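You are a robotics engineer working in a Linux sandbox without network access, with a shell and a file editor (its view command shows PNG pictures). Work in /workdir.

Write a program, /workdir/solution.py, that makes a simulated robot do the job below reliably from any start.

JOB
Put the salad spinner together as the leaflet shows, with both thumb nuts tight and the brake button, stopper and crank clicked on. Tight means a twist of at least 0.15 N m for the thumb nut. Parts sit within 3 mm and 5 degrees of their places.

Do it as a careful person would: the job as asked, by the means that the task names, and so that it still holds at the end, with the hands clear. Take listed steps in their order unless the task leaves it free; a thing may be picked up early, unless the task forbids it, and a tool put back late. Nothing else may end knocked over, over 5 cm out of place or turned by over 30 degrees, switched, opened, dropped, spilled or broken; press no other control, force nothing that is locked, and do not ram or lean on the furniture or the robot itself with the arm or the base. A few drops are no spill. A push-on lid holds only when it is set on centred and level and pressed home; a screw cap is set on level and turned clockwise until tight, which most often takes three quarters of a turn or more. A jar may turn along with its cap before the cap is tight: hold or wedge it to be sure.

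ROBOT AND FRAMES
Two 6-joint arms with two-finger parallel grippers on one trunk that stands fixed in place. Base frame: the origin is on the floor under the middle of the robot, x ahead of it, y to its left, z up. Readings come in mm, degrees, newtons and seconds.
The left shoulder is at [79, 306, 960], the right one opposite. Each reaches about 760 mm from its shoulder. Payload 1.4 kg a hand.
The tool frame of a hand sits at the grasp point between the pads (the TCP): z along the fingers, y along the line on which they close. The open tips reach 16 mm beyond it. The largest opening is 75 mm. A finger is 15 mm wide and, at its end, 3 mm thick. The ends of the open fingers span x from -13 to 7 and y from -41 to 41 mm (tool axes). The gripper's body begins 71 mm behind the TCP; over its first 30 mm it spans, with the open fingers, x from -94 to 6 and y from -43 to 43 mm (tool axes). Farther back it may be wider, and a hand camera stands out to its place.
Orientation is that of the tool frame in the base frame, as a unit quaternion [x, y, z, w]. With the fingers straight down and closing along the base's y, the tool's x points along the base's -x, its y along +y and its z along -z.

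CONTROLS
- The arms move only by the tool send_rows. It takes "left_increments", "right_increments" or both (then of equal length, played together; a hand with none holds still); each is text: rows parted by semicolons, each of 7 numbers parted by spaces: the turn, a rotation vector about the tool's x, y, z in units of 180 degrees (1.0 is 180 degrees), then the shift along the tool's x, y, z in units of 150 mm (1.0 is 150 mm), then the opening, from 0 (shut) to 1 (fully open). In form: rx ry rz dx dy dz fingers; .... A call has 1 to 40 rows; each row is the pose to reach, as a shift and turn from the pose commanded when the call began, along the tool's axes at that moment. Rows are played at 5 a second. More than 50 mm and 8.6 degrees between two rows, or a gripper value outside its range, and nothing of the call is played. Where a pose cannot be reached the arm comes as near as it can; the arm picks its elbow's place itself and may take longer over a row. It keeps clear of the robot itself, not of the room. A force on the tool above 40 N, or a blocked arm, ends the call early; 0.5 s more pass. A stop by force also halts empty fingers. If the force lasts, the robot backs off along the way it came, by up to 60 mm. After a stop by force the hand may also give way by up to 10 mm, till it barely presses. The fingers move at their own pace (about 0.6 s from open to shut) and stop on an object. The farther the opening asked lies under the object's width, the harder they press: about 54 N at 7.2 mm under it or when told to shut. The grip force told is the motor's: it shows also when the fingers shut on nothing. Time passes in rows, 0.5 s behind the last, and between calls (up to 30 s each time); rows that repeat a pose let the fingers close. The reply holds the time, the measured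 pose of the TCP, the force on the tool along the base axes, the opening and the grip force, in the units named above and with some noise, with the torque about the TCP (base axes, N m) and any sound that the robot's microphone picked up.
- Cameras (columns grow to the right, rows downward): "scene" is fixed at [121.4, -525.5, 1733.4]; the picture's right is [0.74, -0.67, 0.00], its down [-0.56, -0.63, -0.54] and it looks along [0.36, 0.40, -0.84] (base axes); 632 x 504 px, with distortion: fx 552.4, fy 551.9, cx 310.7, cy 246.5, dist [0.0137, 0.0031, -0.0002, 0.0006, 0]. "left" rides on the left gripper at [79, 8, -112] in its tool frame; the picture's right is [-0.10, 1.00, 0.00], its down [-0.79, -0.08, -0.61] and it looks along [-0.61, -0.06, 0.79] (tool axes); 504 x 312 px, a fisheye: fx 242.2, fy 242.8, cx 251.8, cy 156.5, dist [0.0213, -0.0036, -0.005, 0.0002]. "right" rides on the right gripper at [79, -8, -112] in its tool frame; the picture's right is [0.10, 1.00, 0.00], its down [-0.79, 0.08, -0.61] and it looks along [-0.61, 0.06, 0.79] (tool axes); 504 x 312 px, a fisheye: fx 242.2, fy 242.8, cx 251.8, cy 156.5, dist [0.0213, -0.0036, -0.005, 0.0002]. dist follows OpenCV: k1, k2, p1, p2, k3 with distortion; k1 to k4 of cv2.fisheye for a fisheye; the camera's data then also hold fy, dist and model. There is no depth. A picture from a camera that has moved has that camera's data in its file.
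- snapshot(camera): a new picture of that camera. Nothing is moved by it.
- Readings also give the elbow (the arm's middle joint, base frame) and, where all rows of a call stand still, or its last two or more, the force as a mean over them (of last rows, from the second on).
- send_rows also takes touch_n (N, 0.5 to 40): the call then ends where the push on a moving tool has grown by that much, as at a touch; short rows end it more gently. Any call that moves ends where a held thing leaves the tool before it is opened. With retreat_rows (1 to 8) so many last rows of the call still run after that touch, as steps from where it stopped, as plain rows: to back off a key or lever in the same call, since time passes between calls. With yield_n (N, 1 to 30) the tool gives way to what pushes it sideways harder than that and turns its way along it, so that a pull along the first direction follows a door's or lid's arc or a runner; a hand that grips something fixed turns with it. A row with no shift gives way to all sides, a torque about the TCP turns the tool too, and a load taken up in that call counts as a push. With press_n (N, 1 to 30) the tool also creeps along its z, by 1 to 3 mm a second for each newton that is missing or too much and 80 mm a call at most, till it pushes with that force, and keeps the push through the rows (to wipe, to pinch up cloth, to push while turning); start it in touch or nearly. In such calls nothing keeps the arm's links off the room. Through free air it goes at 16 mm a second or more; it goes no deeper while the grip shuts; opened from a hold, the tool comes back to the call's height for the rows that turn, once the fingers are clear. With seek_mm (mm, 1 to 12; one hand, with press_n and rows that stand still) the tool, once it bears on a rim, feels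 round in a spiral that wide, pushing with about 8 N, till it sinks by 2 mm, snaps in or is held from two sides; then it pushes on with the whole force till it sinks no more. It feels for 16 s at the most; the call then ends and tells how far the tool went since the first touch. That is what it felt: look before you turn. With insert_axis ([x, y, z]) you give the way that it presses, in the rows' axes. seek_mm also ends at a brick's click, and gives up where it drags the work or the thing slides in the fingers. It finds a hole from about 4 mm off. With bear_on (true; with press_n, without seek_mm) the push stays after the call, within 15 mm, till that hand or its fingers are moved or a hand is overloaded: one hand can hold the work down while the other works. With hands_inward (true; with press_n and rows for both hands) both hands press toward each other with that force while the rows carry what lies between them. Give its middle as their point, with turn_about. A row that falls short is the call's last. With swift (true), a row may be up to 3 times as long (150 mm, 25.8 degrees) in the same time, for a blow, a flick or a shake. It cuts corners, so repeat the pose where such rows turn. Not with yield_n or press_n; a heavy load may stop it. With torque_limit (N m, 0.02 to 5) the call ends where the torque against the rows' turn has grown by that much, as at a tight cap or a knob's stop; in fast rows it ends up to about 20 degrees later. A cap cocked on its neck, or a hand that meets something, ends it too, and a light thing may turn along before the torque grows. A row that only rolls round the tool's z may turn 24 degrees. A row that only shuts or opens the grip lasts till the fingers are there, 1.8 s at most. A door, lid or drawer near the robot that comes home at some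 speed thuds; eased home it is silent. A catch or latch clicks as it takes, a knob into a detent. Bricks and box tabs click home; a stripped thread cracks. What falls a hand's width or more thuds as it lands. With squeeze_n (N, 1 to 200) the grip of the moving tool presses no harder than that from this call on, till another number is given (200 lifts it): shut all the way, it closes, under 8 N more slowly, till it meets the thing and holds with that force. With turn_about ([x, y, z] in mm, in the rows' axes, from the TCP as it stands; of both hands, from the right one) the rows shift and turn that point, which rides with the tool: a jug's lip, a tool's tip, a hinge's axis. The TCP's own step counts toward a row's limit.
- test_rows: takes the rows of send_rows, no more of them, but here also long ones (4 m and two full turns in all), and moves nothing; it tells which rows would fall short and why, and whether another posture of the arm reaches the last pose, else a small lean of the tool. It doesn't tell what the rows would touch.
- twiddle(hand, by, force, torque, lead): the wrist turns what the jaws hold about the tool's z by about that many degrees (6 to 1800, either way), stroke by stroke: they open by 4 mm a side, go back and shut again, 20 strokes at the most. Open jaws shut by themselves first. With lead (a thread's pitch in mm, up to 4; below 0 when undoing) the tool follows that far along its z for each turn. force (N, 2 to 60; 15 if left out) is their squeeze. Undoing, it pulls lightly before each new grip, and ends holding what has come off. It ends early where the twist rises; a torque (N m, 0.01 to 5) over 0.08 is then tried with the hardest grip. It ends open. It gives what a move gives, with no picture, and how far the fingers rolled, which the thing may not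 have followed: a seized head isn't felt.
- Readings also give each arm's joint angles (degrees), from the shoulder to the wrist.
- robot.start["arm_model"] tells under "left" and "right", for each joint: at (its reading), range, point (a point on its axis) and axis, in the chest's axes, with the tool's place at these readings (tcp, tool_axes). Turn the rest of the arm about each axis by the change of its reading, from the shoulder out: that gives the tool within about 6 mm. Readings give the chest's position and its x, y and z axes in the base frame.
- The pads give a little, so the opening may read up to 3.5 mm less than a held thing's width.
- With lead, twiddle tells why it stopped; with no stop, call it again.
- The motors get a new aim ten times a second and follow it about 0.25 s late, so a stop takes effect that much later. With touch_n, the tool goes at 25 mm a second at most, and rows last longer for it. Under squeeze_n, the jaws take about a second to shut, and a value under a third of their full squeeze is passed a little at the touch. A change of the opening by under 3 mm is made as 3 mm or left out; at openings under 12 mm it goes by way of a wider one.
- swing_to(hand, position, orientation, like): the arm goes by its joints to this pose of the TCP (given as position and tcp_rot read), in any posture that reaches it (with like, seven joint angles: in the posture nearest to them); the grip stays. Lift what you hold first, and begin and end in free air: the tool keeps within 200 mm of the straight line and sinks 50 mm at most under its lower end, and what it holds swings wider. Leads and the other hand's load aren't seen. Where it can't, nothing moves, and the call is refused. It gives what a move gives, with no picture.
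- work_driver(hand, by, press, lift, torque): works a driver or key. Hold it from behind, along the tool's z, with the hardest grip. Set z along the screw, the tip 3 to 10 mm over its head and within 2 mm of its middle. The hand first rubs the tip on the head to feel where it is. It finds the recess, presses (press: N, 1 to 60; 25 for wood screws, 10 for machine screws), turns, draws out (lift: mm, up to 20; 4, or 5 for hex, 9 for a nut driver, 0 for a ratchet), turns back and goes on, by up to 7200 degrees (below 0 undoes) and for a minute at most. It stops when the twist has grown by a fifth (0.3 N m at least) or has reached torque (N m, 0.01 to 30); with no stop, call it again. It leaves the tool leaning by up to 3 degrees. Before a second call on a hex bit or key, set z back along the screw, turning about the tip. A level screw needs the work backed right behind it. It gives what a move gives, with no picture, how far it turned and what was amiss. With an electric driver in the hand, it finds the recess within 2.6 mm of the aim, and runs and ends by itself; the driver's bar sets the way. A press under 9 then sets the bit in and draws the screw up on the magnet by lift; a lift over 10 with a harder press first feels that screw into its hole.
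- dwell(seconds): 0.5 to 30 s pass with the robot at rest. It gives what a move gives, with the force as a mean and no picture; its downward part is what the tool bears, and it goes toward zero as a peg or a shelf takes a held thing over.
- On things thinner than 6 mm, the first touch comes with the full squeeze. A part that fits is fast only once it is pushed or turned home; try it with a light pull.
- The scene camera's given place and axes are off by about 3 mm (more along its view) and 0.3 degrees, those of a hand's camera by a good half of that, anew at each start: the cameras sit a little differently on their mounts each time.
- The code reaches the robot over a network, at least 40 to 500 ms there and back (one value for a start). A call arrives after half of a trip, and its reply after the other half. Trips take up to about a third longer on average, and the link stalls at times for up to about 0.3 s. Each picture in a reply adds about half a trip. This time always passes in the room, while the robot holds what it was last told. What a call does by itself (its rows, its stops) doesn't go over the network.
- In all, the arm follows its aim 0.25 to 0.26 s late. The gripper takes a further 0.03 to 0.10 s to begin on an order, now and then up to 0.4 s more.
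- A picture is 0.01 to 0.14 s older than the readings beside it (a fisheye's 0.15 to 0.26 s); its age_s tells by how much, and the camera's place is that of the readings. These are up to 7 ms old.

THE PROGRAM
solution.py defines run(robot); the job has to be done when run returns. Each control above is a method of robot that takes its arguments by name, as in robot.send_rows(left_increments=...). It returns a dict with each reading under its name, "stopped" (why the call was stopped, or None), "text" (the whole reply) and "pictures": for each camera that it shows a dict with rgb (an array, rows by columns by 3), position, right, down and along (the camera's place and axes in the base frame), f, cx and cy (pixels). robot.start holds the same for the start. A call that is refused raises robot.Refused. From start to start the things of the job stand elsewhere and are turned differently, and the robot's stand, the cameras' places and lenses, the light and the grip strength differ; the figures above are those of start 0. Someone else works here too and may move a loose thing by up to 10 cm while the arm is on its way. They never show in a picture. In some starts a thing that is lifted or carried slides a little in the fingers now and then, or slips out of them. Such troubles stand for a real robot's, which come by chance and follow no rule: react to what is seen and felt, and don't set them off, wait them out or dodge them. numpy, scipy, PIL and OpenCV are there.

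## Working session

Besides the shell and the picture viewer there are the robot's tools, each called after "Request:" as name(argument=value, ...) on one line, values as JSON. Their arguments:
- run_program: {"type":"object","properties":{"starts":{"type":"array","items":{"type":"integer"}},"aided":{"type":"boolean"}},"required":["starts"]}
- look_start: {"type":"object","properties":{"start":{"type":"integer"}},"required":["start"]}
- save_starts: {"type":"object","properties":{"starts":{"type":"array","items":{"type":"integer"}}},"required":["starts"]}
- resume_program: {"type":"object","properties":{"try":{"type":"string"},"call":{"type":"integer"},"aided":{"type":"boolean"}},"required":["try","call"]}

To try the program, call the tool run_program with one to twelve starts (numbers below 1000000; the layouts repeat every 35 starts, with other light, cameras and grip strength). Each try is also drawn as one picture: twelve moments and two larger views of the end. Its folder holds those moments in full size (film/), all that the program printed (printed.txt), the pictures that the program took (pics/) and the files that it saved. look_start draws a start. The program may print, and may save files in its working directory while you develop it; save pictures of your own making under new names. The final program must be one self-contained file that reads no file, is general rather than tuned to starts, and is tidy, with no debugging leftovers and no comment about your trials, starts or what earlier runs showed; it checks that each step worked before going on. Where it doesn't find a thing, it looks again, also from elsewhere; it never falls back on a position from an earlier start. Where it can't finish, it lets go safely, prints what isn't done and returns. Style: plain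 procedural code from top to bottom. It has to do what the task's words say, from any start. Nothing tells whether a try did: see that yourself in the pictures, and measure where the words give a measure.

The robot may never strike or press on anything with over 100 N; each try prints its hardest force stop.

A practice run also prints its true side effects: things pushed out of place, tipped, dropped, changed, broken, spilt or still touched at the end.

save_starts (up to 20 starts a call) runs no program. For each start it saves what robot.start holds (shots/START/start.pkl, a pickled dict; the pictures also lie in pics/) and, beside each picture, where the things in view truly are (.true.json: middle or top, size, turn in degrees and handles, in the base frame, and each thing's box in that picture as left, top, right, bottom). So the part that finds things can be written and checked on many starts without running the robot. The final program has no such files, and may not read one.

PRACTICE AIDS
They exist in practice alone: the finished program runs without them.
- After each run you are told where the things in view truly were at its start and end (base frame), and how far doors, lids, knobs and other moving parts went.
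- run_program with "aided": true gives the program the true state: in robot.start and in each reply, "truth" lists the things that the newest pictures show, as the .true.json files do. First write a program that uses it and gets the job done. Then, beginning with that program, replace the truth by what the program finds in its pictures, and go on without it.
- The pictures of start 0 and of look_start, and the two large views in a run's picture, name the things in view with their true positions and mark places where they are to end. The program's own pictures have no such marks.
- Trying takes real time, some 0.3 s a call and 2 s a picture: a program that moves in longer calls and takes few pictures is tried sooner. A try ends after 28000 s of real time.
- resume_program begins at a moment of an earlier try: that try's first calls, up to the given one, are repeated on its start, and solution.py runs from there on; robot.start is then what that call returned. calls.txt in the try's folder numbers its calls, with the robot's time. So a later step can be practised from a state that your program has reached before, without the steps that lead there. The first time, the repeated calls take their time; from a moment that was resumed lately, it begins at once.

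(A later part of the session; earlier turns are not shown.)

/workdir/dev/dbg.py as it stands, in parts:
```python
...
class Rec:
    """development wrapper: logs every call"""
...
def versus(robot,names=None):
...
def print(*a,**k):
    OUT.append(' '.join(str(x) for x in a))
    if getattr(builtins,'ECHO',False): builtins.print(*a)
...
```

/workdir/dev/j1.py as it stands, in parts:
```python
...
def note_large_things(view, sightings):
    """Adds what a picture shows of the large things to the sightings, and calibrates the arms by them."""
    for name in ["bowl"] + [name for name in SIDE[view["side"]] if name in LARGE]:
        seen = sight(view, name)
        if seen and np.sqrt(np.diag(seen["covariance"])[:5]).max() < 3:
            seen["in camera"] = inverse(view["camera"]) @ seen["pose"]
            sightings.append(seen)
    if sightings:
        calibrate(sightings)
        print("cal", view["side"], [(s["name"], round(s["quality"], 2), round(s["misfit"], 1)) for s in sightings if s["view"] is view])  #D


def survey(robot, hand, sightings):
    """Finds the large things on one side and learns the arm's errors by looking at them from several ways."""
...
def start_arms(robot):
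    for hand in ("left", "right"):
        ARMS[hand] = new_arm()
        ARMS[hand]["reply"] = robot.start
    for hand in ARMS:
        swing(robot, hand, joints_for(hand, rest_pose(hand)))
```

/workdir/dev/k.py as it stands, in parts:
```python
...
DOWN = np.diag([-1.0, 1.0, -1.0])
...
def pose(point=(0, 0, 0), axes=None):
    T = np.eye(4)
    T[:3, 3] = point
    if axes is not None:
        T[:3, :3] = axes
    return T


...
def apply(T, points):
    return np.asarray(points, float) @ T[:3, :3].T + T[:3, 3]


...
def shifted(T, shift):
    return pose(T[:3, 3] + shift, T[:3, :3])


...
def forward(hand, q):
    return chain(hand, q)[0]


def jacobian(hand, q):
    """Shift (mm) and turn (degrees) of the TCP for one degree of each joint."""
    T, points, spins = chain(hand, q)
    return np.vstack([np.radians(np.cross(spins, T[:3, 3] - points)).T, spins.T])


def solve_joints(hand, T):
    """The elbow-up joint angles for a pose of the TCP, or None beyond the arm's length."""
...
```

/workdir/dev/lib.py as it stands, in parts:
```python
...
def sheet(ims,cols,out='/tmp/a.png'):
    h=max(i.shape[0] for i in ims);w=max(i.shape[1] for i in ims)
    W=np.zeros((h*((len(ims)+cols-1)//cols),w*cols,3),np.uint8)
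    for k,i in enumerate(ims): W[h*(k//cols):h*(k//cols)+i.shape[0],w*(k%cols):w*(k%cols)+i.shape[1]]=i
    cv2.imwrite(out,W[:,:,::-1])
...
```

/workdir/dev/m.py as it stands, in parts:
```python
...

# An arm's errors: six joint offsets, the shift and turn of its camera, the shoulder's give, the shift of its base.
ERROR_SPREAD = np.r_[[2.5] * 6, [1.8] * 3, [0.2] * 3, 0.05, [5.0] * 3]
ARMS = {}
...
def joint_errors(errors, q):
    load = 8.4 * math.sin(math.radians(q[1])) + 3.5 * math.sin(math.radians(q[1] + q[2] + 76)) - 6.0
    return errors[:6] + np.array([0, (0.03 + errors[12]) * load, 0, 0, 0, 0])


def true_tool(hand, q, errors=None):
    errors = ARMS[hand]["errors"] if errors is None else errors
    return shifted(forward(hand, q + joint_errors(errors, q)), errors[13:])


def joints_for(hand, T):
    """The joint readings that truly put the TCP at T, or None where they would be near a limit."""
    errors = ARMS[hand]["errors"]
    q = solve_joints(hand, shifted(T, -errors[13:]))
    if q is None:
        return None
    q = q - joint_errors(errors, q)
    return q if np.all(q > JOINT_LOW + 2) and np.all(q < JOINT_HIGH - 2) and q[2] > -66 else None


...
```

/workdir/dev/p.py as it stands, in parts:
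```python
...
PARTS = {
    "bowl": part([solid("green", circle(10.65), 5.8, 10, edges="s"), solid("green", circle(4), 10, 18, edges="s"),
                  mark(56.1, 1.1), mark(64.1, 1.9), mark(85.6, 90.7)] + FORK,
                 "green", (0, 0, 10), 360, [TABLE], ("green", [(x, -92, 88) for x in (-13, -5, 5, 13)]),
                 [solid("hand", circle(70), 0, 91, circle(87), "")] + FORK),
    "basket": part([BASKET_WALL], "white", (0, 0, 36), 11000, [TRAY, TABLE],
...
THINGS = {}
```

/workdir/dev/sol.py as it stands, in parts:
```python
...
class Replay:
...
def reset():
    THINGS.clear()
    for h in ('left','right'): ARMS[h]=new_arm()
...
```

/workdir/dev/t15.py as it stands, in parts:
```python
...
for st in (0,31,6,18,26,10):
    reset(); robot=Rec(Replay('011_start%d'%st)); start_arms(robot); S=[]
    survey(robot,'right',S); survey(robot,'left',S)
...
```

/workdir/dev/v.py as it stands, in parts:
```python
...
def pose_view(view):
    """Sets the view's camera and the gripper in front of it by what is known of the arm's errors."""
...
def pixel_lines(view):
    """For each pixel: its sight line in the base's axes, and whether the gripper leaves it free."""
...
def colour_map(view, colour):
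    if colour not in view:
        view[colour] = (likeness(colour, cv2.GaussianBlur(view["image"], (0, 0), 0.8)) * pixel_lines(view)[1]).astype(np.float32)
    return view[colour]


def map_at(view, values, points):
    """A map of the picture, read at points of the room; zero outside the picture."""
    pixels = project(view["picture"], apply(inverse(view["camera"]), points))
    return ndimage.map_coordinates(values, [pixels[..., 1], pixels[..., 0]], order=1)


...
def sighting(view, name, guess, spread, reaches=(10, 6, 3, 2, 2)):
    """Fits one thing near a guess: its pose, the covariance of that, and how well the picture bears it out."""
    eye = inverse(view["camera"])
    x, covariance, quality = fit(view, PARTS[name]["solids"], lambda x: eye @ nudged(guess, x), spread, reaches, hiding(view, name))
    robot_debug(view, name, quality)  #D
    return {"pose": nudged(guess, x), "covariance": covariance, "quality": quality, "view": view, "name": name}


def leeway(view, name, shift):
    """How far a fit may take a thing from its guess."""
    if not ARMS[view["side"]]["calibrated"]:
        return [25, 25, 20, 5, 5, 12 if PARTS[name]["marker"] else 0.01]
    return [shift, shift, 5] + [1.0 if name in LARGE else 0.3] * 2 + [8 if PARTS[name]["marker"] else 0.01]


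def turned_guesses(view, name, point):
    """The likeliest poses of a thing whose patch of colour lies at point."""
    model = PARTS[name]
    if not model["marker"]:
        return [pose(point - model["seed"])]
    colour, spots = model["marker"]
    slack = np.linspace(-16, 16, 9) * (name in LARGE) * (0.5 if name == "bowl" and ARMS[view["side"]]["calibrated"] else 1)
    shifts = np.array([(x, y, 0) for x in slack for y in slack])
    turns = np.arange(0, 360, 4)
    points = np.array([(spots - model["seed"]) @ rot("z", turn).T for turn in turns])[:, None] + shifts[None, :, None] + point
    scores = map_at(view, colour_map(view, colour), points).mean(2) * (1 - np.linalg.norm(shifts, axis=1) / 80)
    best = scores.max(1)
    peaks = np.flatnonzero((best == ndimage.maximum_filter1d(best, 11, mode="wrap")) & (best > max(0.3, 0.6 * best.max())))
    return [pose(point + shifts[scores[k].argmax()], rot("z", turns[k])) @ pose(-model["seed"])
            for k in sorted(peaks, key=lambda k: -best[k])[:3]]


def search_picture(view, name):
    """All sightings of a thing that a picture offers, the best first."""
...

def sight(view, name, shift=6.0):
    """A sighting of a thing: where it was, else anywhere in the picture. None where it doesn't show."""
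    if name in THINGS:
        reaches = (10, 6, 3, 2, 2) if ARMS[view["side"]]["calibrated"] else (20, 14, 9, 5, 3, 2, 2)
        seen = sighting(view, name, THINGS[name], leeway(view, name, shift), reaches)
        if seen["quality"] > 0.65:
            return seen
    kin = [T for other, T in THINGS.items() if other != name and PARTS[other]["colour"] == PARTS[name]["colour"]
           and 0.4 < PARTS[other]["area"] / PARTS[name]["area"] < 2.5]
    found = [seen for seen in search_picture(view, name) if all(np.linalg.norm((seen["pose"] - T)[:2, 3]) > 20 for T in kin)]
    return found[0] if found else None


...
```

```bash
cd /workdir/dev; python3 - <<'E'
s=open('m.py').read()
s=s.replace("ERROR_SPREAD = np.r_[[2.5] * 6, [1.8] * 3, [0.2] * 3, 0.05, [5.0] * 3]","ERROR_SPREAD = np.r_[1.0, 1.0, 1.2, [2.7] * 3, [1.6] * 3, [0.2] * 3, 0.05, [2.5] * 3]\nLEVERS = jacobian(\"left\", solve_joints(\"left\", pose([400, 300, 850], DOWN)))[:3]")
s=s.replace("# An arm's errors: six joint offsets, the shift and turn of its camera, the shoulder's give, the shift of its base.","# An arm's errors: six joint offsets, the shift and turn of its camera, the shoulder's give, and the shift of its\n# TCP in a middle posture, where the offsets act by these levers.")
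s=s.replace("shifted(forward(hand, q + joint_errors(errors, q)), errors[13:])","shifted(forward(hand, q + joint_errors(errors, q)), errors[13:] - LEVERS @ errors[:6])")
s=s.replace("shifted(T, -errors[13:])","shifted(T, LEVERS @ errors[:6] - errors[13:])")
s=s.replace("(0.03 + errors[12])","(0.06 + errors[12])")
open('m.py','w').write(s)
s=open('v.py').read()
s=s.replace('''    scores = map_at(view, colour_map(view, colour), points).mean(2) * (1 - np.linalg.norm(shifts, axis=1) / 80)
''','''    scores = map_at(view, colour_map(view, colour), points).mean(2)
    beside = round(600 / np.linalg.norm(spots - model["seed"], axis=1).mean())
    scores -= 0.4 * (np.roll(scores, beside, 0) + np.roll(scores, -beside, 0))
    scores *= 1 - np.linalg.norm(shifts, axis=1) / 80
''')
s=s.replace('''    if name in THINGS:
        reaches = (10, 6, 3, 2, 2) if ARMS[view["side"]]["calibrated"] else (20, 14, 9, 5, 3, 2, 2)
        seen = sighting(view, name, THINGS[name], leeway(view, name, shift), reaches)
        if seen["quality"] > 0.65:
            return seen
''','''    found = []
    if name in THINGS:
        reaches = (10, 6, 3, 2, 2) if ARMS[view["side"]]["calibrated"] else (20, 14, 9, 5, 3, 2, 2)
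        found.append(sighting(view, name, THINGS[name], leeway(view, name, shift), reaches))
        if found[0]["quality"] > 0.65 and marker_shows(found[0]):
            return found[0]
''').replace('''    found = [seen for seen in search_picture(view, name) if all(np.linalg.norm((seen["pose"] - T)[:2, 3]) > 20 for T in kin)]
    return found[0] if found else None
''','''    found += [seen for seen in search_picture(view, name) if all(np.linalg.norm((seen["pose"] - T)[:2, 3]) > 20 for T in kin)]
    return max((seen for seen in found if seen["quality"] > 0.6), key=lambda seen: seen["quality"], default=None)
''').replace('''def sight(view''','''def marker_shows(seen):
    if not PARTS[seen["name"]]["marker"]:
        return True
    colour, spots = PARTS[seen["name"]]["marker"]
    return map_at(seen["view"], colour_map(seen["view"], colour), apply(seen["pose"], spots)).mean() > 0.3


def sight(view''')
open('v.py','w').write(s)
s=open('j1.py').read()
s='\n'.join(l for l in s.split('\n') if 'print("cal"' not in l)
open('j1.py','w').write(s)
E
cat > t16.py <<'E'
from sol import *
ALL={}; I=[]
for st in (0,31,6,18,26,10):
    reset(); robot=Rec(Replay('011_start%d'%st)); start_arms(robot); S=[]
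    V=survey(robot,'right',S)+survey(robot,'left',S); versus(robot); print('   ',' '.join('%s%.0f'%(s['name'][:2],s['misfit']) for s in S))
    V=[pose_view({k:v[k] for k in('picture','image','side','joints','gap')}) for v in V]
    ALL[st]=copy.deepcopy((ARMS,THINGS,V,robot.truth))
    Y,X=np.meshgrid(np.arange(300,-620,-2.5),np.arange(760,160,-2.5)); P=np.stack([X,Y,X*0+742],-1); L=[]
    for v in V:
        ok=map_at(v,pixel_lines(v)[1].astype('f'),P)>.9
        ok&=np.linalg.norm(P-v['camera'][:3,3],axis=2)<520
        L.append(np.where(ok[...,None],np.stack([map_at(v,v['image'][...,k],P) for k in range(3)],-1),np.nan))
    L=np.array(L); lg=np.log(L+8); im=np.nan_to_num(np.nanmedian(L,0)); u=np.nan_to_num(np.nanmedian(lg[...,0]+lg[...,2]-2*lg[...,1],0))
    I+=[np.clip(im,0,255).astype(np.uint8),np.repeat(np.clip(128+u*300,0,255).astype(np.uint8)[...,None],3,2)]
sheet(I,4); pickle.dump(ALL,open('survey.pkl','wb'))
E
python3 t16.py
```

```text
vs truth: bowl [ 1.8 -0.5  0. ] y-0.2; lid [-0.3 -1.9  0. ] y-0.1; basket [ 4.1 -0.8  0. ]; cover [ 1.  -1.4  0. ] y-0.5
    bo4 li2 bo13 li5 bo5 li3 bo2 li0 bo2 bo6 li1 li4 li1 li2 bo6 ba3 bo5 co5 ba3 bo3 co2 bo6 co4 ba7 bo4 bo2 co3 ba2 co1 ba3 bo2 co2 ba1 co4 ba4
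vs truth: lid [ 0.9 -0.   0. ] y-0.3; bowl [ 3.3 -0.5  0. ] y-0.0; cover [ 2.2 -0.4  0. ] y-0.2; basket [ 4.2 -0.3  0. ]
    li3 li2 bo4 bo3 li2 bo16 bo3 li2 li3 li3 li2 co3 co2 ba3 bo5 bo3 co2 bo8 co1 ba1 bo11 bo4 co1 co4 ba2 co2 ba2 bo2 co3 ba3
vs truth: bowl [17.4 -6.2  0. ] y137.8; lid [ 2.7 -4.7  0. ] y-1.6; basket [ 7.9 54.6  0. ]; cover [2.  2.2 0. ] y0.4
    bo5 li2 bo4 li2 bo1 bo2 bo4 li2 bo9 li3 li2 bo18 li1 bo6 ba3 bo3 co2 bo3 co2 bo3 bo5 bo3 co5 bo21 co2 ba1 co1 ba40 bo10 co3
vs truth: bowl [1.  0.7 0. ] y-0.2; lid [ 1.3 -1.1  0. ] y0.3; basket [-0.3  2.9  0. ]; cover [-0.3  0.9  0. ] y0.4
    bo11 li4 bo3 bo2 li1 bo2 li3 bo1 bo5 li1 li3 li3 bo2 li3 co7 ba4 bo2 co2 bo5 bo3 bo6 co3 bo3 co5 co5 bo3 co2 ba2 bo4 co3 ba2
vs truth: bowl [-1.1  3.3  0. ] y-1.3; lid [-1.7 -1.1  0. ] y0.0; basket [1.6 4.  0. ]; cover [0.7 2.  0. ] y-0.1
    bo5 li2 bo6 bo4 li3 bo3 li2 bo3 bo4 li3 li1 li3 bo4 li3 bo5 co3 ba6 bo13 co2 bo3 bo223 bo5 co2 bo6 bo6 co2 bo11 co3 bo18 co2 ba6 bo4 co2 ba4
vs truth: lid [ 1.8 -1.4  0. ] y-0.5; bowl [ 2.2 -1.1  0. ] y-0.2; cover [ 1.7 -0.3  0. ] y-0.4; basket [3.8 2.1 0. ]
    li3 bo1 li2 bo4 li3 bo2 li1 bo8 li4 li2 li3 li3 co4 bo1 co2 bo117 co4 bo2 co3 ba7 bo3 co2 co2 ba4 co1 ba3 bo3 co2 ba2/workdir/dev/t16.py:13: RuntimeWarning: All-NaN slice encountered
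  L=np.array(L); lg=np.log(L+8); im=np.nan_to_num(np.nanmedian(L,0)); u=np.nan_to_num(np.nanmedian(lg[...,0]+lg[...,2]-2*lg[...,1],0))
```

View /tmp/a.png

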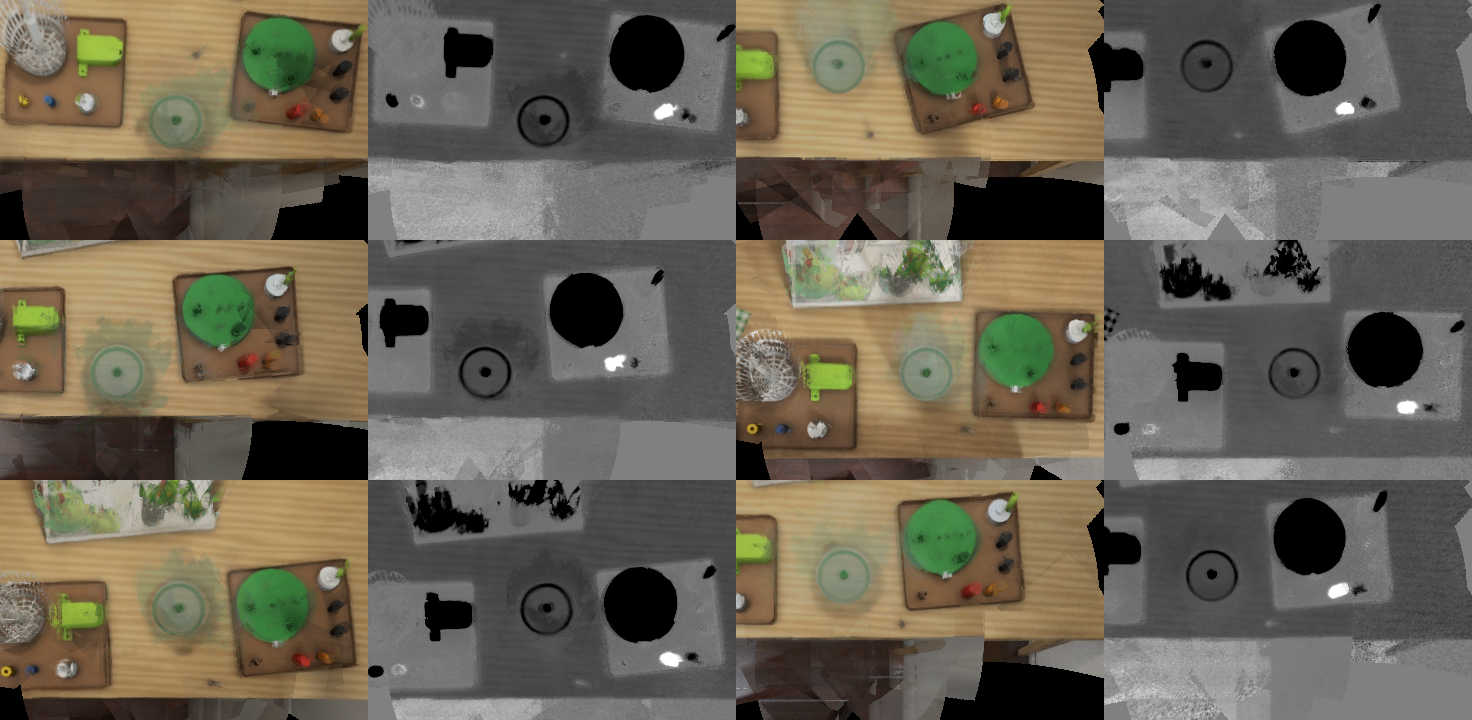

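```bash
cd /workdir; ls; ls dev; wc -l dev/*.py
```

```text
__pycache__
dev
pics
runs
shots
solution.py
start0
tab.py
allviews.pkl
ba.pkl
c.py
dbg.py
f.py
f_old.py
g.py
j1.py
k.py
kin0.py
lib.py
lidviews.pkl
m.py
m0.py
mk.sh
mont.py
p.py
pics.py
r1.py
rec.py
s.py
sol.py
survey.pkl
t1.py
t10.py
t11.py
t12.py
t13.py
t14.py
t15.py
t16.py
t2.py
t3.py
t4.py
t5.py
t6.py
t7.py
t8.py
t9.py
v.py
v17.pkl
x2.py
x3.py
    32 dev/c.py
    49 dev/dbg.py
    95 dev/f.py
    98 dev/f_old.py
    78 dev/g.py
    59 dev/j1.py
   130 dev/k.py
    25 dev/kin0.py
    90 dev/lib.py
   143 dev/m.py
    29 dev/m0.py
    11 dev/mont.py
    61 dev/p.py
    10 dev/pics.py
    11 dev/r1.py
    12 dev/rec.py
   115 dev/s.py
    33 dev/sol.py
    10 dev/t1.py
     6 dev/t10.py
    16 dev/t11.py
    94 dev/t12.py
    25 dev/t13.py
     9 dev/t14.py
    25 dev/t15.py
    15 dev/t16.py
    21 dev/t2.py
    19 dev/t3.py
    17 dev/t4.py
    21 dev/t5.py
    18 dev/t6.py
    29 dev/t7.py
    25 dev/t8.py
    46 dev/t9.py
   199 dev/v.py
    41 dev/x2.py
    34 dev/x3.py
  1751 total
```

```bash
cd /workdir/dev; cat k.py c.py s.py f.py
```

```text
import math

import cv2
import numpy as np
from scipy import ndimage
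from scipy.spatial import ConvexHull
from scipy.spatial.transform import Rotation

# ---------------------------------------------------------------- poses

DOWN = np.diag([-1.0, 1.0, -1.0])
UP = np.array([0.0, 0.0, 1.0])


def rot(axis, degrees):
    c, s = math.cos(math.radians(degrees)), math.sin(math.radians(degrees))
    if axis == "x":
        return np.array([[1, 0, 0], [0, c, -s], [0, s, c]])
    if axis == "y":
        return np.array([[c, 0, s], [0, 1, 0], [-s, 0, c]])
    return np.array([[c, -s, 0], [s, c, 0], [0, 0, 1]])


def pose(point=(0, 0, 0), axes=None):
    T = np.eye(4)
    T[:3, 3] = point
    if axes is not None:
        T[:3, :3] = axes
    return T


def inverse(T):
    return pose(-T[:3, :3].T @ T[:3, 3], T[:3, :3].T)


def apply(T, points):
    return np.asarray(points, float) @ T[:3, :3].T + T[:3, 3]


def turn_matrix(vector):
    return cv2.Rodrigues(np.radians(np.asarray(vector, float)))[0]


def turn_vector(axes):
    return Rotation.from_matrix(axes).as_rotvec(degrees=True)


def shifted(T, shift):
    return pose(T[:3, 3] + shift, T[:3, :3])


def nudged(T, step):
    """T shifted by step[:3] and turned about its own origin by step[3:], in its parent's axes."""
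    return pose(T[:3, 3] + step[:3], turn_matrix(step[3:]) @ T[:3, :3])


def difference(A, B):
    """The step that nudges B to A."""
    return np.r_[A[:3, 3] - B[:3, 3], turn_vector(A[:3, :3] @ B[:3, :3].T)]


def wrap(degrees):
    return (degrees + 180.0) % 360.0 - 180.0


def bearing(vector):
    return math.degrees(math.atan2(vector[1], vector[0]))


def hand_axes(heading, tilt):
    """Fingers down, leaning by tilt toward heading, with the camera behind them."""
    return rot("z", heading) @ rot("y", -tilt) @ DOWN


# ---------------------------------------------------------------- arm geometry

ARM_BASE = {"left": np.array([60.0, 300.0, 960.0]), "right": np.array([60.0, -300.0, 960.0])}
LINKS = np.array([[0, 0, 0], [20, 0, 0], [0, 0, 264], [245, 0, 60], [0, 0, -74], [0, 0, 0]], float)
JOINT_AXES = "zyyyxz"
TCP_IN_WRIST = pose([-44.0, 0.0, -166.3], DOWN)
JOINT_LOW = np.array([-148.0, -88.0, -88.0, -178.0, -88.0, -118.0])
JOINT_HIGH = np.array([148.0, 118.0, 85.0, -2.0, 88.0, 118.0])


def joints_of(reply, hand):
    """The six joint readings, counted about the base's axes from the arm's square posture."""
    a = reply[hand + "_joint angles"]
    side = 1.0 if hand == "right" else -1.0
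    return np.array([side * a[0], a[1], a[3] - 90.0, a[4] - 90.0, side * (90.0 - a[5]), -side * a[6]])


def chain(hand, q):
    """The TCP's pose, and a point on each joint's axis with that axis."""
    point, axes, points, spins = ARM_BASE[hand], np.eye(3), [], []
    for link, name, angle in zip(LINKS, JOINT_AXES, q):
        point = point + axes @ link
        points.append(point)
        spins.append(axes[:, "xyz".index(name)])
        axes = axes @ rot(name, angle)
    return pose(point, axes) @ TCP_IN_WRIST, np.array(points), np.array(spins)


def forward(hand, q):
    return chain(hand, q)[0]


def jacobian(hand, q):
    """Shift (mm) and turn (degrees) of the TCP for one degree of each joint."""
    T, points, spins = chain(hand, q)
    return np.vstack([np.radians(np.cross(spins, T[:3, 3] - points)).T, spins.T])


def solve_joints(hand, T):
    """The elbow-up joint angles for a pose of the TCP, or None beyond the arm's length."""
    wrist = T @ inverse(TCP_IN_WRIST)
    w = wrist[:3, 3] - ARM_BASE[hand]
    swing = bearing(w)
    m = rot("z", -swing) @ wrist[:3, :3]
    pitch = math.atan2(m[0, 2], m[2, 2])
    side = -math.asin(max(-1.0, min(1.0, m[1, 2])))
    roll = math.atan2(m[1, 0], m[1, 1])
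    out = math.hypot(w[0], w[1]) - 20.0 + 74.0 * math.sin(pitch)
    up = w[2] + 74.0 * math.cos(pitch)
    upper, fore, span = 264.0, math.hypot(245.0, 60.0), math.hypot(out, up)
    if not upper - fore + 30.0 < span < upper + fore:
        return None
    bend = math.acos((span ** 2 - upper ** 2 - fore ** 2) / (2 * upper * fore))
    shoulder = math.atan2(out, up) - math.atan2(fore * math.sin(bend), upper + fore * math.cos(bend))
    elbow = bend - math.atan2(245.0, 60.0)
    return np.r_[swing, np.degrees([shoulder, elbow, pitch - shoulder - elbow, side, roll])]


# ---------------------------------------------------------------- cameras

def camera_pose(picture):
    axes = np.column_stack([picture["right"], picture["down"], picture["along"]]).astype(float)
    u, _, vt = np.linalg.svd(axes)
    return pose(picture["position"], u @ vt)


def lens_curve(picture, angle):
    k, a2 = picture["dist"], angle * angle
    return angle * (1 + a2 * (k[0] + a2 * (k[1] + a2 * (k[2] + a2 * k[3]))))


def project(picture, points):
    """Pixels of points given in a hand camera's axes."""
    points = np.asarray(points, float)
    side = np.maximum(np.hypot(points[..., 0], points[..., 1]), 1e-9)
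    scale = lens_curve(picture, np.minimum(np.arctan2(side, points[..., 2]), 1.5)) / side
    return np.stack([picture["cx"] + picture["f"] * scale * points[..., 0],
                     picture["cy"] + picture["fy"] * scale * points[..., 1]], -1)


def sight_lines(picture, pixels):
    """Unit directions of pixels, in a hand camera's axes."""
    pixels = np.asarray(pixels, float)
    x, y = (pixels[..., 0] - picture["cx"]) / picture["f"], (pixels[..., 1] - picture["cy"]) / picture["fy"]
    radius = np.maximum(np.hypot(x, y), 1e-9)
    table = np.linspace(0, 1.5, 300)
    angle = np.interp(radius, lens_curve(picture, table), table)
    return np.stack([np.sin(angle) * x / radius, np.sin(angle) * y / radius, np.cos(angle)], -1)


# ---------------------------------------------------------------- solid models

def circle(radius, x=0.0, y=0.0):
    angles = np.linspace(0, 2 * math.pi, 24 if radius < 8 else 36 if radius < 30 else 96, endpoint=False)
    return np.column_stack([x + radius * np.cos(angles), y + radius * np.sin(angles)])


def rounded_box(x0, x1, y0, y1, near=0.0, far=None):
    """A rectangle's outline, with the corners at x0 rounded by near and those at x1 by far."""
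    far = near if far is None else far
    points = []
    for k, (x, y, radius) in enumerate([(x1, y1, far), (x0, y1, near), (x0, y0, near), (x1, y0, far)]):
        middle = np.array([x - radius * (1 if k in (0, 3) else -1), y - radius * (1 if k < 2 else -1)])
        for angle in np.radians(90 * k + np.linspace(0, 90, 7 if radius else 1)):
            points.append(middle + radius * np.array([math.cos(angle), math.sin(angle)]))
    return np.array(points)


def solid(colour, outline, bottom, top, upper_outline=None, edges="so"):
    """An upright convex solid. Edges to fit: s its silhouette, o the rim of its top, m a mere mark at its top."""
    upper_outline = outline if upper_outline is None else upper_outline
    n = len(outline)
    low, high = np.c_[outline, np.full(n, bottom)], np.c_[upper_outline, np.full(n, top)]
    normals = np.vstack([np.cross(np.roll(low, -1, 0) - low, high - low), UP, -UP])
    normals /= np.linalg.norm(normals, axis=1, keepdims=True)
    offsets = np.r_[np.sum(normals[:n] * low, 1), top, -bottom]
    index = np.arange(n)
    starts, ends = np.vstack([high, low, low]), np.vstack([np.roll(high, -1, 0), np.roll(low, -1, 0), high])
    faces = np.vstack([np.c_[index, np.full(n, n)], np.c_[index, np.full(n, n + 1)], np.c_[index, np.roll(index, 1)]])
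    counts = np.maximum(1, np.round(np.linalg.norm(ends - starts, axis=1) / 4.0)).astype(int)
    edge = np.repeat(np.arange(3 * n), counts)
    share = np.concatenate([(np.arange(count) + 0.5) / count for count in counts])
    return {"colour": colour, "edges": edges, "normals": normals, "offsets": offsets,
            "corners": np.vstack([low, high]), "middle": high.mean(0) - UP * min(1.0, (top - bottom) / 2),
            "points": starts[edge] + (ends - starts)[edge] * share[:, None], "along": (ends - starts)[edge],
            "faces": faces[edge], "on_rim": edge < n}


def screen(corners):
    """A convex piece of the gripper, which only hides things."""
    planes = ConvexHull(corners).equations
    return {"colour": "hand", "edges": "", "normals": planes[:, :3], "offsets": -planes[:, 3],
            "corners": np.array(corners, float)}


def finger_solids(side):
    tip = [(x, y, z) for x, y, z in [(7, -1, 18), (7, 3.5, 18), (-4, -1, 18), (-4, 3.5, 18),
                                     (9, -1, -4), (9, 7.5, -4), (-24, -1, -4), (-24, 5, -4)]]
    root = tip[4:] + [(10, 25, -53), (10, 25, -70), (10, -1, -70), (-94, -1, -70), (-94, 12, -70), (-50, -1, -28)]
    return [screen([(x, side * y, z) for x, y, z in piece]) for piece in (tip, root)]


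FINGERS = {side: finger_solids(side) for side in (-1, 1)}
PALM = [screen([(x, y, z) for x in (-94, 10) for y in (-62, 62) for z in (-150, -63)])]


def first_hits(scene, lines):
    """For sight lines from the camera: the depth of the first solid met, its colour and its number."""
    depth, number = np.full(len(lines), np.inf), np.full(len(lines), -1)
    colours = []
    for solids, T in scene:
        eye, local = inverse(T)[:3, 3], lines @ T[:3, :3]
        for piece in solids:
            colours.append(piece["colour"])
            if "m" in piece["edges"]:
                continue
            middle = piece["corners"].mean(0)
            reach = np.sum((piece["corners"] - middle) ** 2, 1).max()
            near = np.flatnonzero(np.sum((middle - eye) ** 2) - (local @ (middle - eye)) ** 2 < reach)
            slope = local[near] @ piece["normals"].T
            slope[slope == 0] = 1e-12
            crossing = (piece["offsets"] - piece["normals"] @ eye) / slope
            enter = np.where(slope < 0, crossing, 0).max(1, initial=0)
            leave = np.where(slope > 0, crossing, np.inf).min(1, initial=np.inf)
            hit = (enter < leave) & (enter < depth[near])
            depth[near[hit]], number[near[hit]] = enter[hit], len(colours) - 1
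    return depth, np.array(colours + [""])[number], number


def visible_edges(picture, solids, T, others):
    """Sample points on the edges of a model that the camera sees; T and the others' poses are in its axes."""
    eye = inverse(T)[:3, 3]
    found = {"point": [], "out": [], "crease": [], "colour": [], "source": []}
    for k, piece in enumerate(solids):
        if not piece["edges"]:
            continue
        facing = (piece["normals"] @ eye > piece["offsets"])[piece["faces"]]
        silhouette = (facing[:, 0] != facing[:, 1]) & ("s" in piece["edges"])
        crease = piece["on_rim"] & facing[:, 1] & (("m" in piece["edges"]) | (facing[:, 0] & ("o" in piece["edges"])))
        chosen = np.flatnonzero(silhouette | crease)
        out = np.cross(piece["points"][chosen] - eye, piece["along"][chosen])
        middle = np.where(crease[chosen, None], piece["points"][piece["on_rim"]].mean(0), piece["middle"])
        out *= np.sign(np.sum(out * (piece["points"][chosen] - middle), 1))[:, None]
        found["point"].append(piece["points"][chosen])
        found["out"].append(out / np.maximum(np.linalg.norm(out, axis=1, keepdims=True), 1e-9))
        found["crease"].append(crease[chosen])
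        found["colour"].append(np.full(len(chosen), piece["colour"], dtype="U8"))
        found["source"].append(np.c_[np.full(len(chosen), k), chosen])
    found = {key: np.concatenate(value) for key, value in found.items()}
    seen = apply(T, found["point"])
    distance = np.linalg.norm(seen, axis=1)
    pixel = project(picture, seen)
    normal = project(picture, seen + 0.2 * found["out"] @ T[:3, :3].T) - pixel
    normal /= np.maximum(np.linalg.norm(normal, axis=1, keepdims=True), 1e-9)
    probes = np.concatenate([pixel + step * normal for step in (-2.0, -0.5, 0.5, 2.5)])
    depth, colour, number = (a.reshape(4, -1) for a in first_hits([(solids, T)] + others, sight_lines(picture, probes)))
    height, width = picture["rgb"].shape[:2]
    good = np.all((pixel > 3) & (pixel < (width - 4, height - 4)), 1) & (seen[:, 2] > 0.46 * distance)
    good &= (depth[2] > distance - 3) & ~np.any((colour == "hand") & (depth < distance + 12), 0)
    good &= found["crease"] | ((colour[1] == found["colour"]) & (colour[2] != found["colour"]) & (colour[3] != found["colour"]))
    good &= ~found["crease"] | ((depth[0] > distance - 6) & (depth[3] > distance - 6))
    found.update(pixel=pixel, normal=normal, behind=colour[3])
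    return {key: value[good] for key, value in found.items()}


# ---------------------------------------------------------------- colours and edges

# Each colour is a stretch in the plane of log(red / green) and log(blue / green), from glossy to deep.
COLOURS = {
    "green": ((-0.36, -0.34), (-1.3, -1.2)), "lime": ((-0.16, -0.6), (-0.3, -1.7)),
    "yellow": ((0.1, -0.72), (0.2, -1.9)), "orange": ((0.42, -0.76), (0.65, -1.6)),
    "red": ((0.62, -0.1), (1.7, -0.35)), "blue": ((-0.2, 0.25), (-1.0, 0.8)),
    "brown": ((0.2, -0.17), (0.38, -0.42)), "white": ((0.0, 0.0), (0.01, -0.04)),
    "black": ((0.0, 0.02), (0.01, -0.03)), "steel": ((0.0, 0.0), (0.01, -0.04)),
}


def balanced(rgb):
    """The picture with the gripper's grey made neutral and the bright areas brought to one level."""
    image = rgb.astype(np.float32)
    grey = image[272:304, 190:320].mean((0, 1)) + 20.0
    image *= grey.mean() / grey
    return image * (180.0 / max(60.0, float(np.percentile(image[:240, 30:474].max(2), 85))))


def likeness(colour, rgb):
    """From 0 to 1: how much balanced pixels look like the colour."""
    logs = np.log(np.maximum(rgb, 0) + 8.0)
    start, end = np.array(COLOURS[colour])
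    offset, way = np.stack([logs[..., 0] - logs[..., 1], logs[..., 2] - logs[..., 1]], -1) - start, end - start
    offset -= np.clip(offset @ way / (way @ way), 0, 1)[..., None] * way
    match = np.exp(-np.sum(offset ** 2, -1) / (2 * 0.11 ** 2))
    if colour == "white":
        match *= np.clip((rgb.max(-1) - 55.0) / 35.0, 0, 1)
    if colour == "black":
        match *= np.clip((115.0 - rgb.max(-1)) / 35.0, 0, 1)
    return match


def sample(image, pixels):
    pixels = pixels.astype(np.float32)
    return cv2.remap(image, pixels[..., 0], pixels[..., 1], cv2.INTER_CUBIC, borderMode=cv2.BORDER_REPLICATE)


def find_edges(image, edges, reach):
    """How far along its normal the picture's edge lies from each model edge point, and a weight for it."""
    steps = np.arange(-reach - 3.0, reach + 3.25, 0.5)
    profile = sample(image, edges["pixel"][:, None] + steps[:, None] * edges["normal"][:, None])
    slope = np.linalg.norm(profile[:, 7:-5] - profile[:, 5:-7], axis=2)
    before, after = (np.linalg.norm(profile[:, a:len(steps) - 12 + a] - profile[:, a - 2:len(steps) - 14 + a], axis=2) for a in (6, 8))
    steps = steps[6:-6]
    trust = np.ones_like(slope)
    for colour in set(edges["colour"][~edges["crease"]]):
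        rows = (edges["colour"] == colour) & ~edges["crease"]
        match = likeness(colour, profile[rows])
        level = profile[rows].max(2)
        darker = np.clip(3.5 - 5 * level[:, 9:-3] / (level[:, 3:-9] + 1), 0, 1) * (colour == "green")
        outside = np.minimum(match[:, 11:-1], match[:, 9:-3]) * (1 - darker)
        trust[rows] = np.clip(np.maximum(match[:, 1:-11], match[:, 3:-9]) - outside, 0, 1)
    trust[edges["crease"]] = np.abs(steps) <= (2.0 if reach <= 3 else -1.0)
    score = np.minimum(slope, 30.0) * trust * (slope >= before) * (slope > after) * (1 - 0.4 * np.abs(steps) / reach)
    rows, best = np.arange(len(score)), score.argmax(1)
    peak, low, high = slope[rows, best], before[rows, best], after[rows, best]
    offset = steps[best] + 0.25 * (high - low) / np.maximum(2 * peak - low - high, 1e-6)
    weight = np.clip((peak - 4.0) / 10.0, 0, 1) * np.clip(2 * trust[rows, best] - 0.4, 0, 1) * (score[rows, best] > 0)
    return np.where(weight > 0, offset, 0.0), weight


def fit(view, solids, place, spread, reaches, others):
    """Fits a model to the picture's edges.

    place(x) gives its pose in the camera's axes, and spread how far each x may lie from zero.
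    Returns x, its covariance, and from 0 to 1 how much of the model's edges was found.
    """
    picture, spread = view["picture"], np.asarray(spread, float)
    x = np.zeros(len(spread))
    for reach in reaches:
        edges = visible_edges(picture, solids, place(x), others + view["hand"])
        if len(edges["pixel"]) < 8:
            return x, np.diag(spread ** 2), 0.0
        offset, weights = find_edges(view["image"], edges, reach)
        target = edges["pixel"] + offset[:, None] * edges["normal"]

        def misfit(x):
            return np.sum((project(picture, apply(place(x), edges["point"])) - target) * edges["normal"], 1)

        error = misfit(x)
        slopes = np.column_stack([(misfit(x + 0.01 * unit) - error) / 0.01 for unit in np.eye(len(x))])
        step = np.zeros(len(x))
        for scale in (0.6, 0.35, 0.25, 0.25):
            trust = weights / (1 + ((error + slopes @ step) / (scale * reach)) ** 2) ** 2 / (0.3 * reach) ** 2
            information = slopes.T @ (slopes * trust[:, None]) + np.diag(spread ** -2)
            step = -np.linalg.solve(information, slopes.T @ (trust * error) + x / spread ** 2)
        x = x + step
    agree = (np.abs(misfit(x)) < 1.0) & (weights > 0.2)
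    share = np.minimum(1.0, 20.0 / np.maximum(np.bincount(edges["source"][:, 0]), 1))[edges["source"][:, 0]]
    view["matches"] = [(edges, target, weights)]  #D
    return x, np.linalg.inv(information), float(share @ agree / (share.sum() + 2))
```

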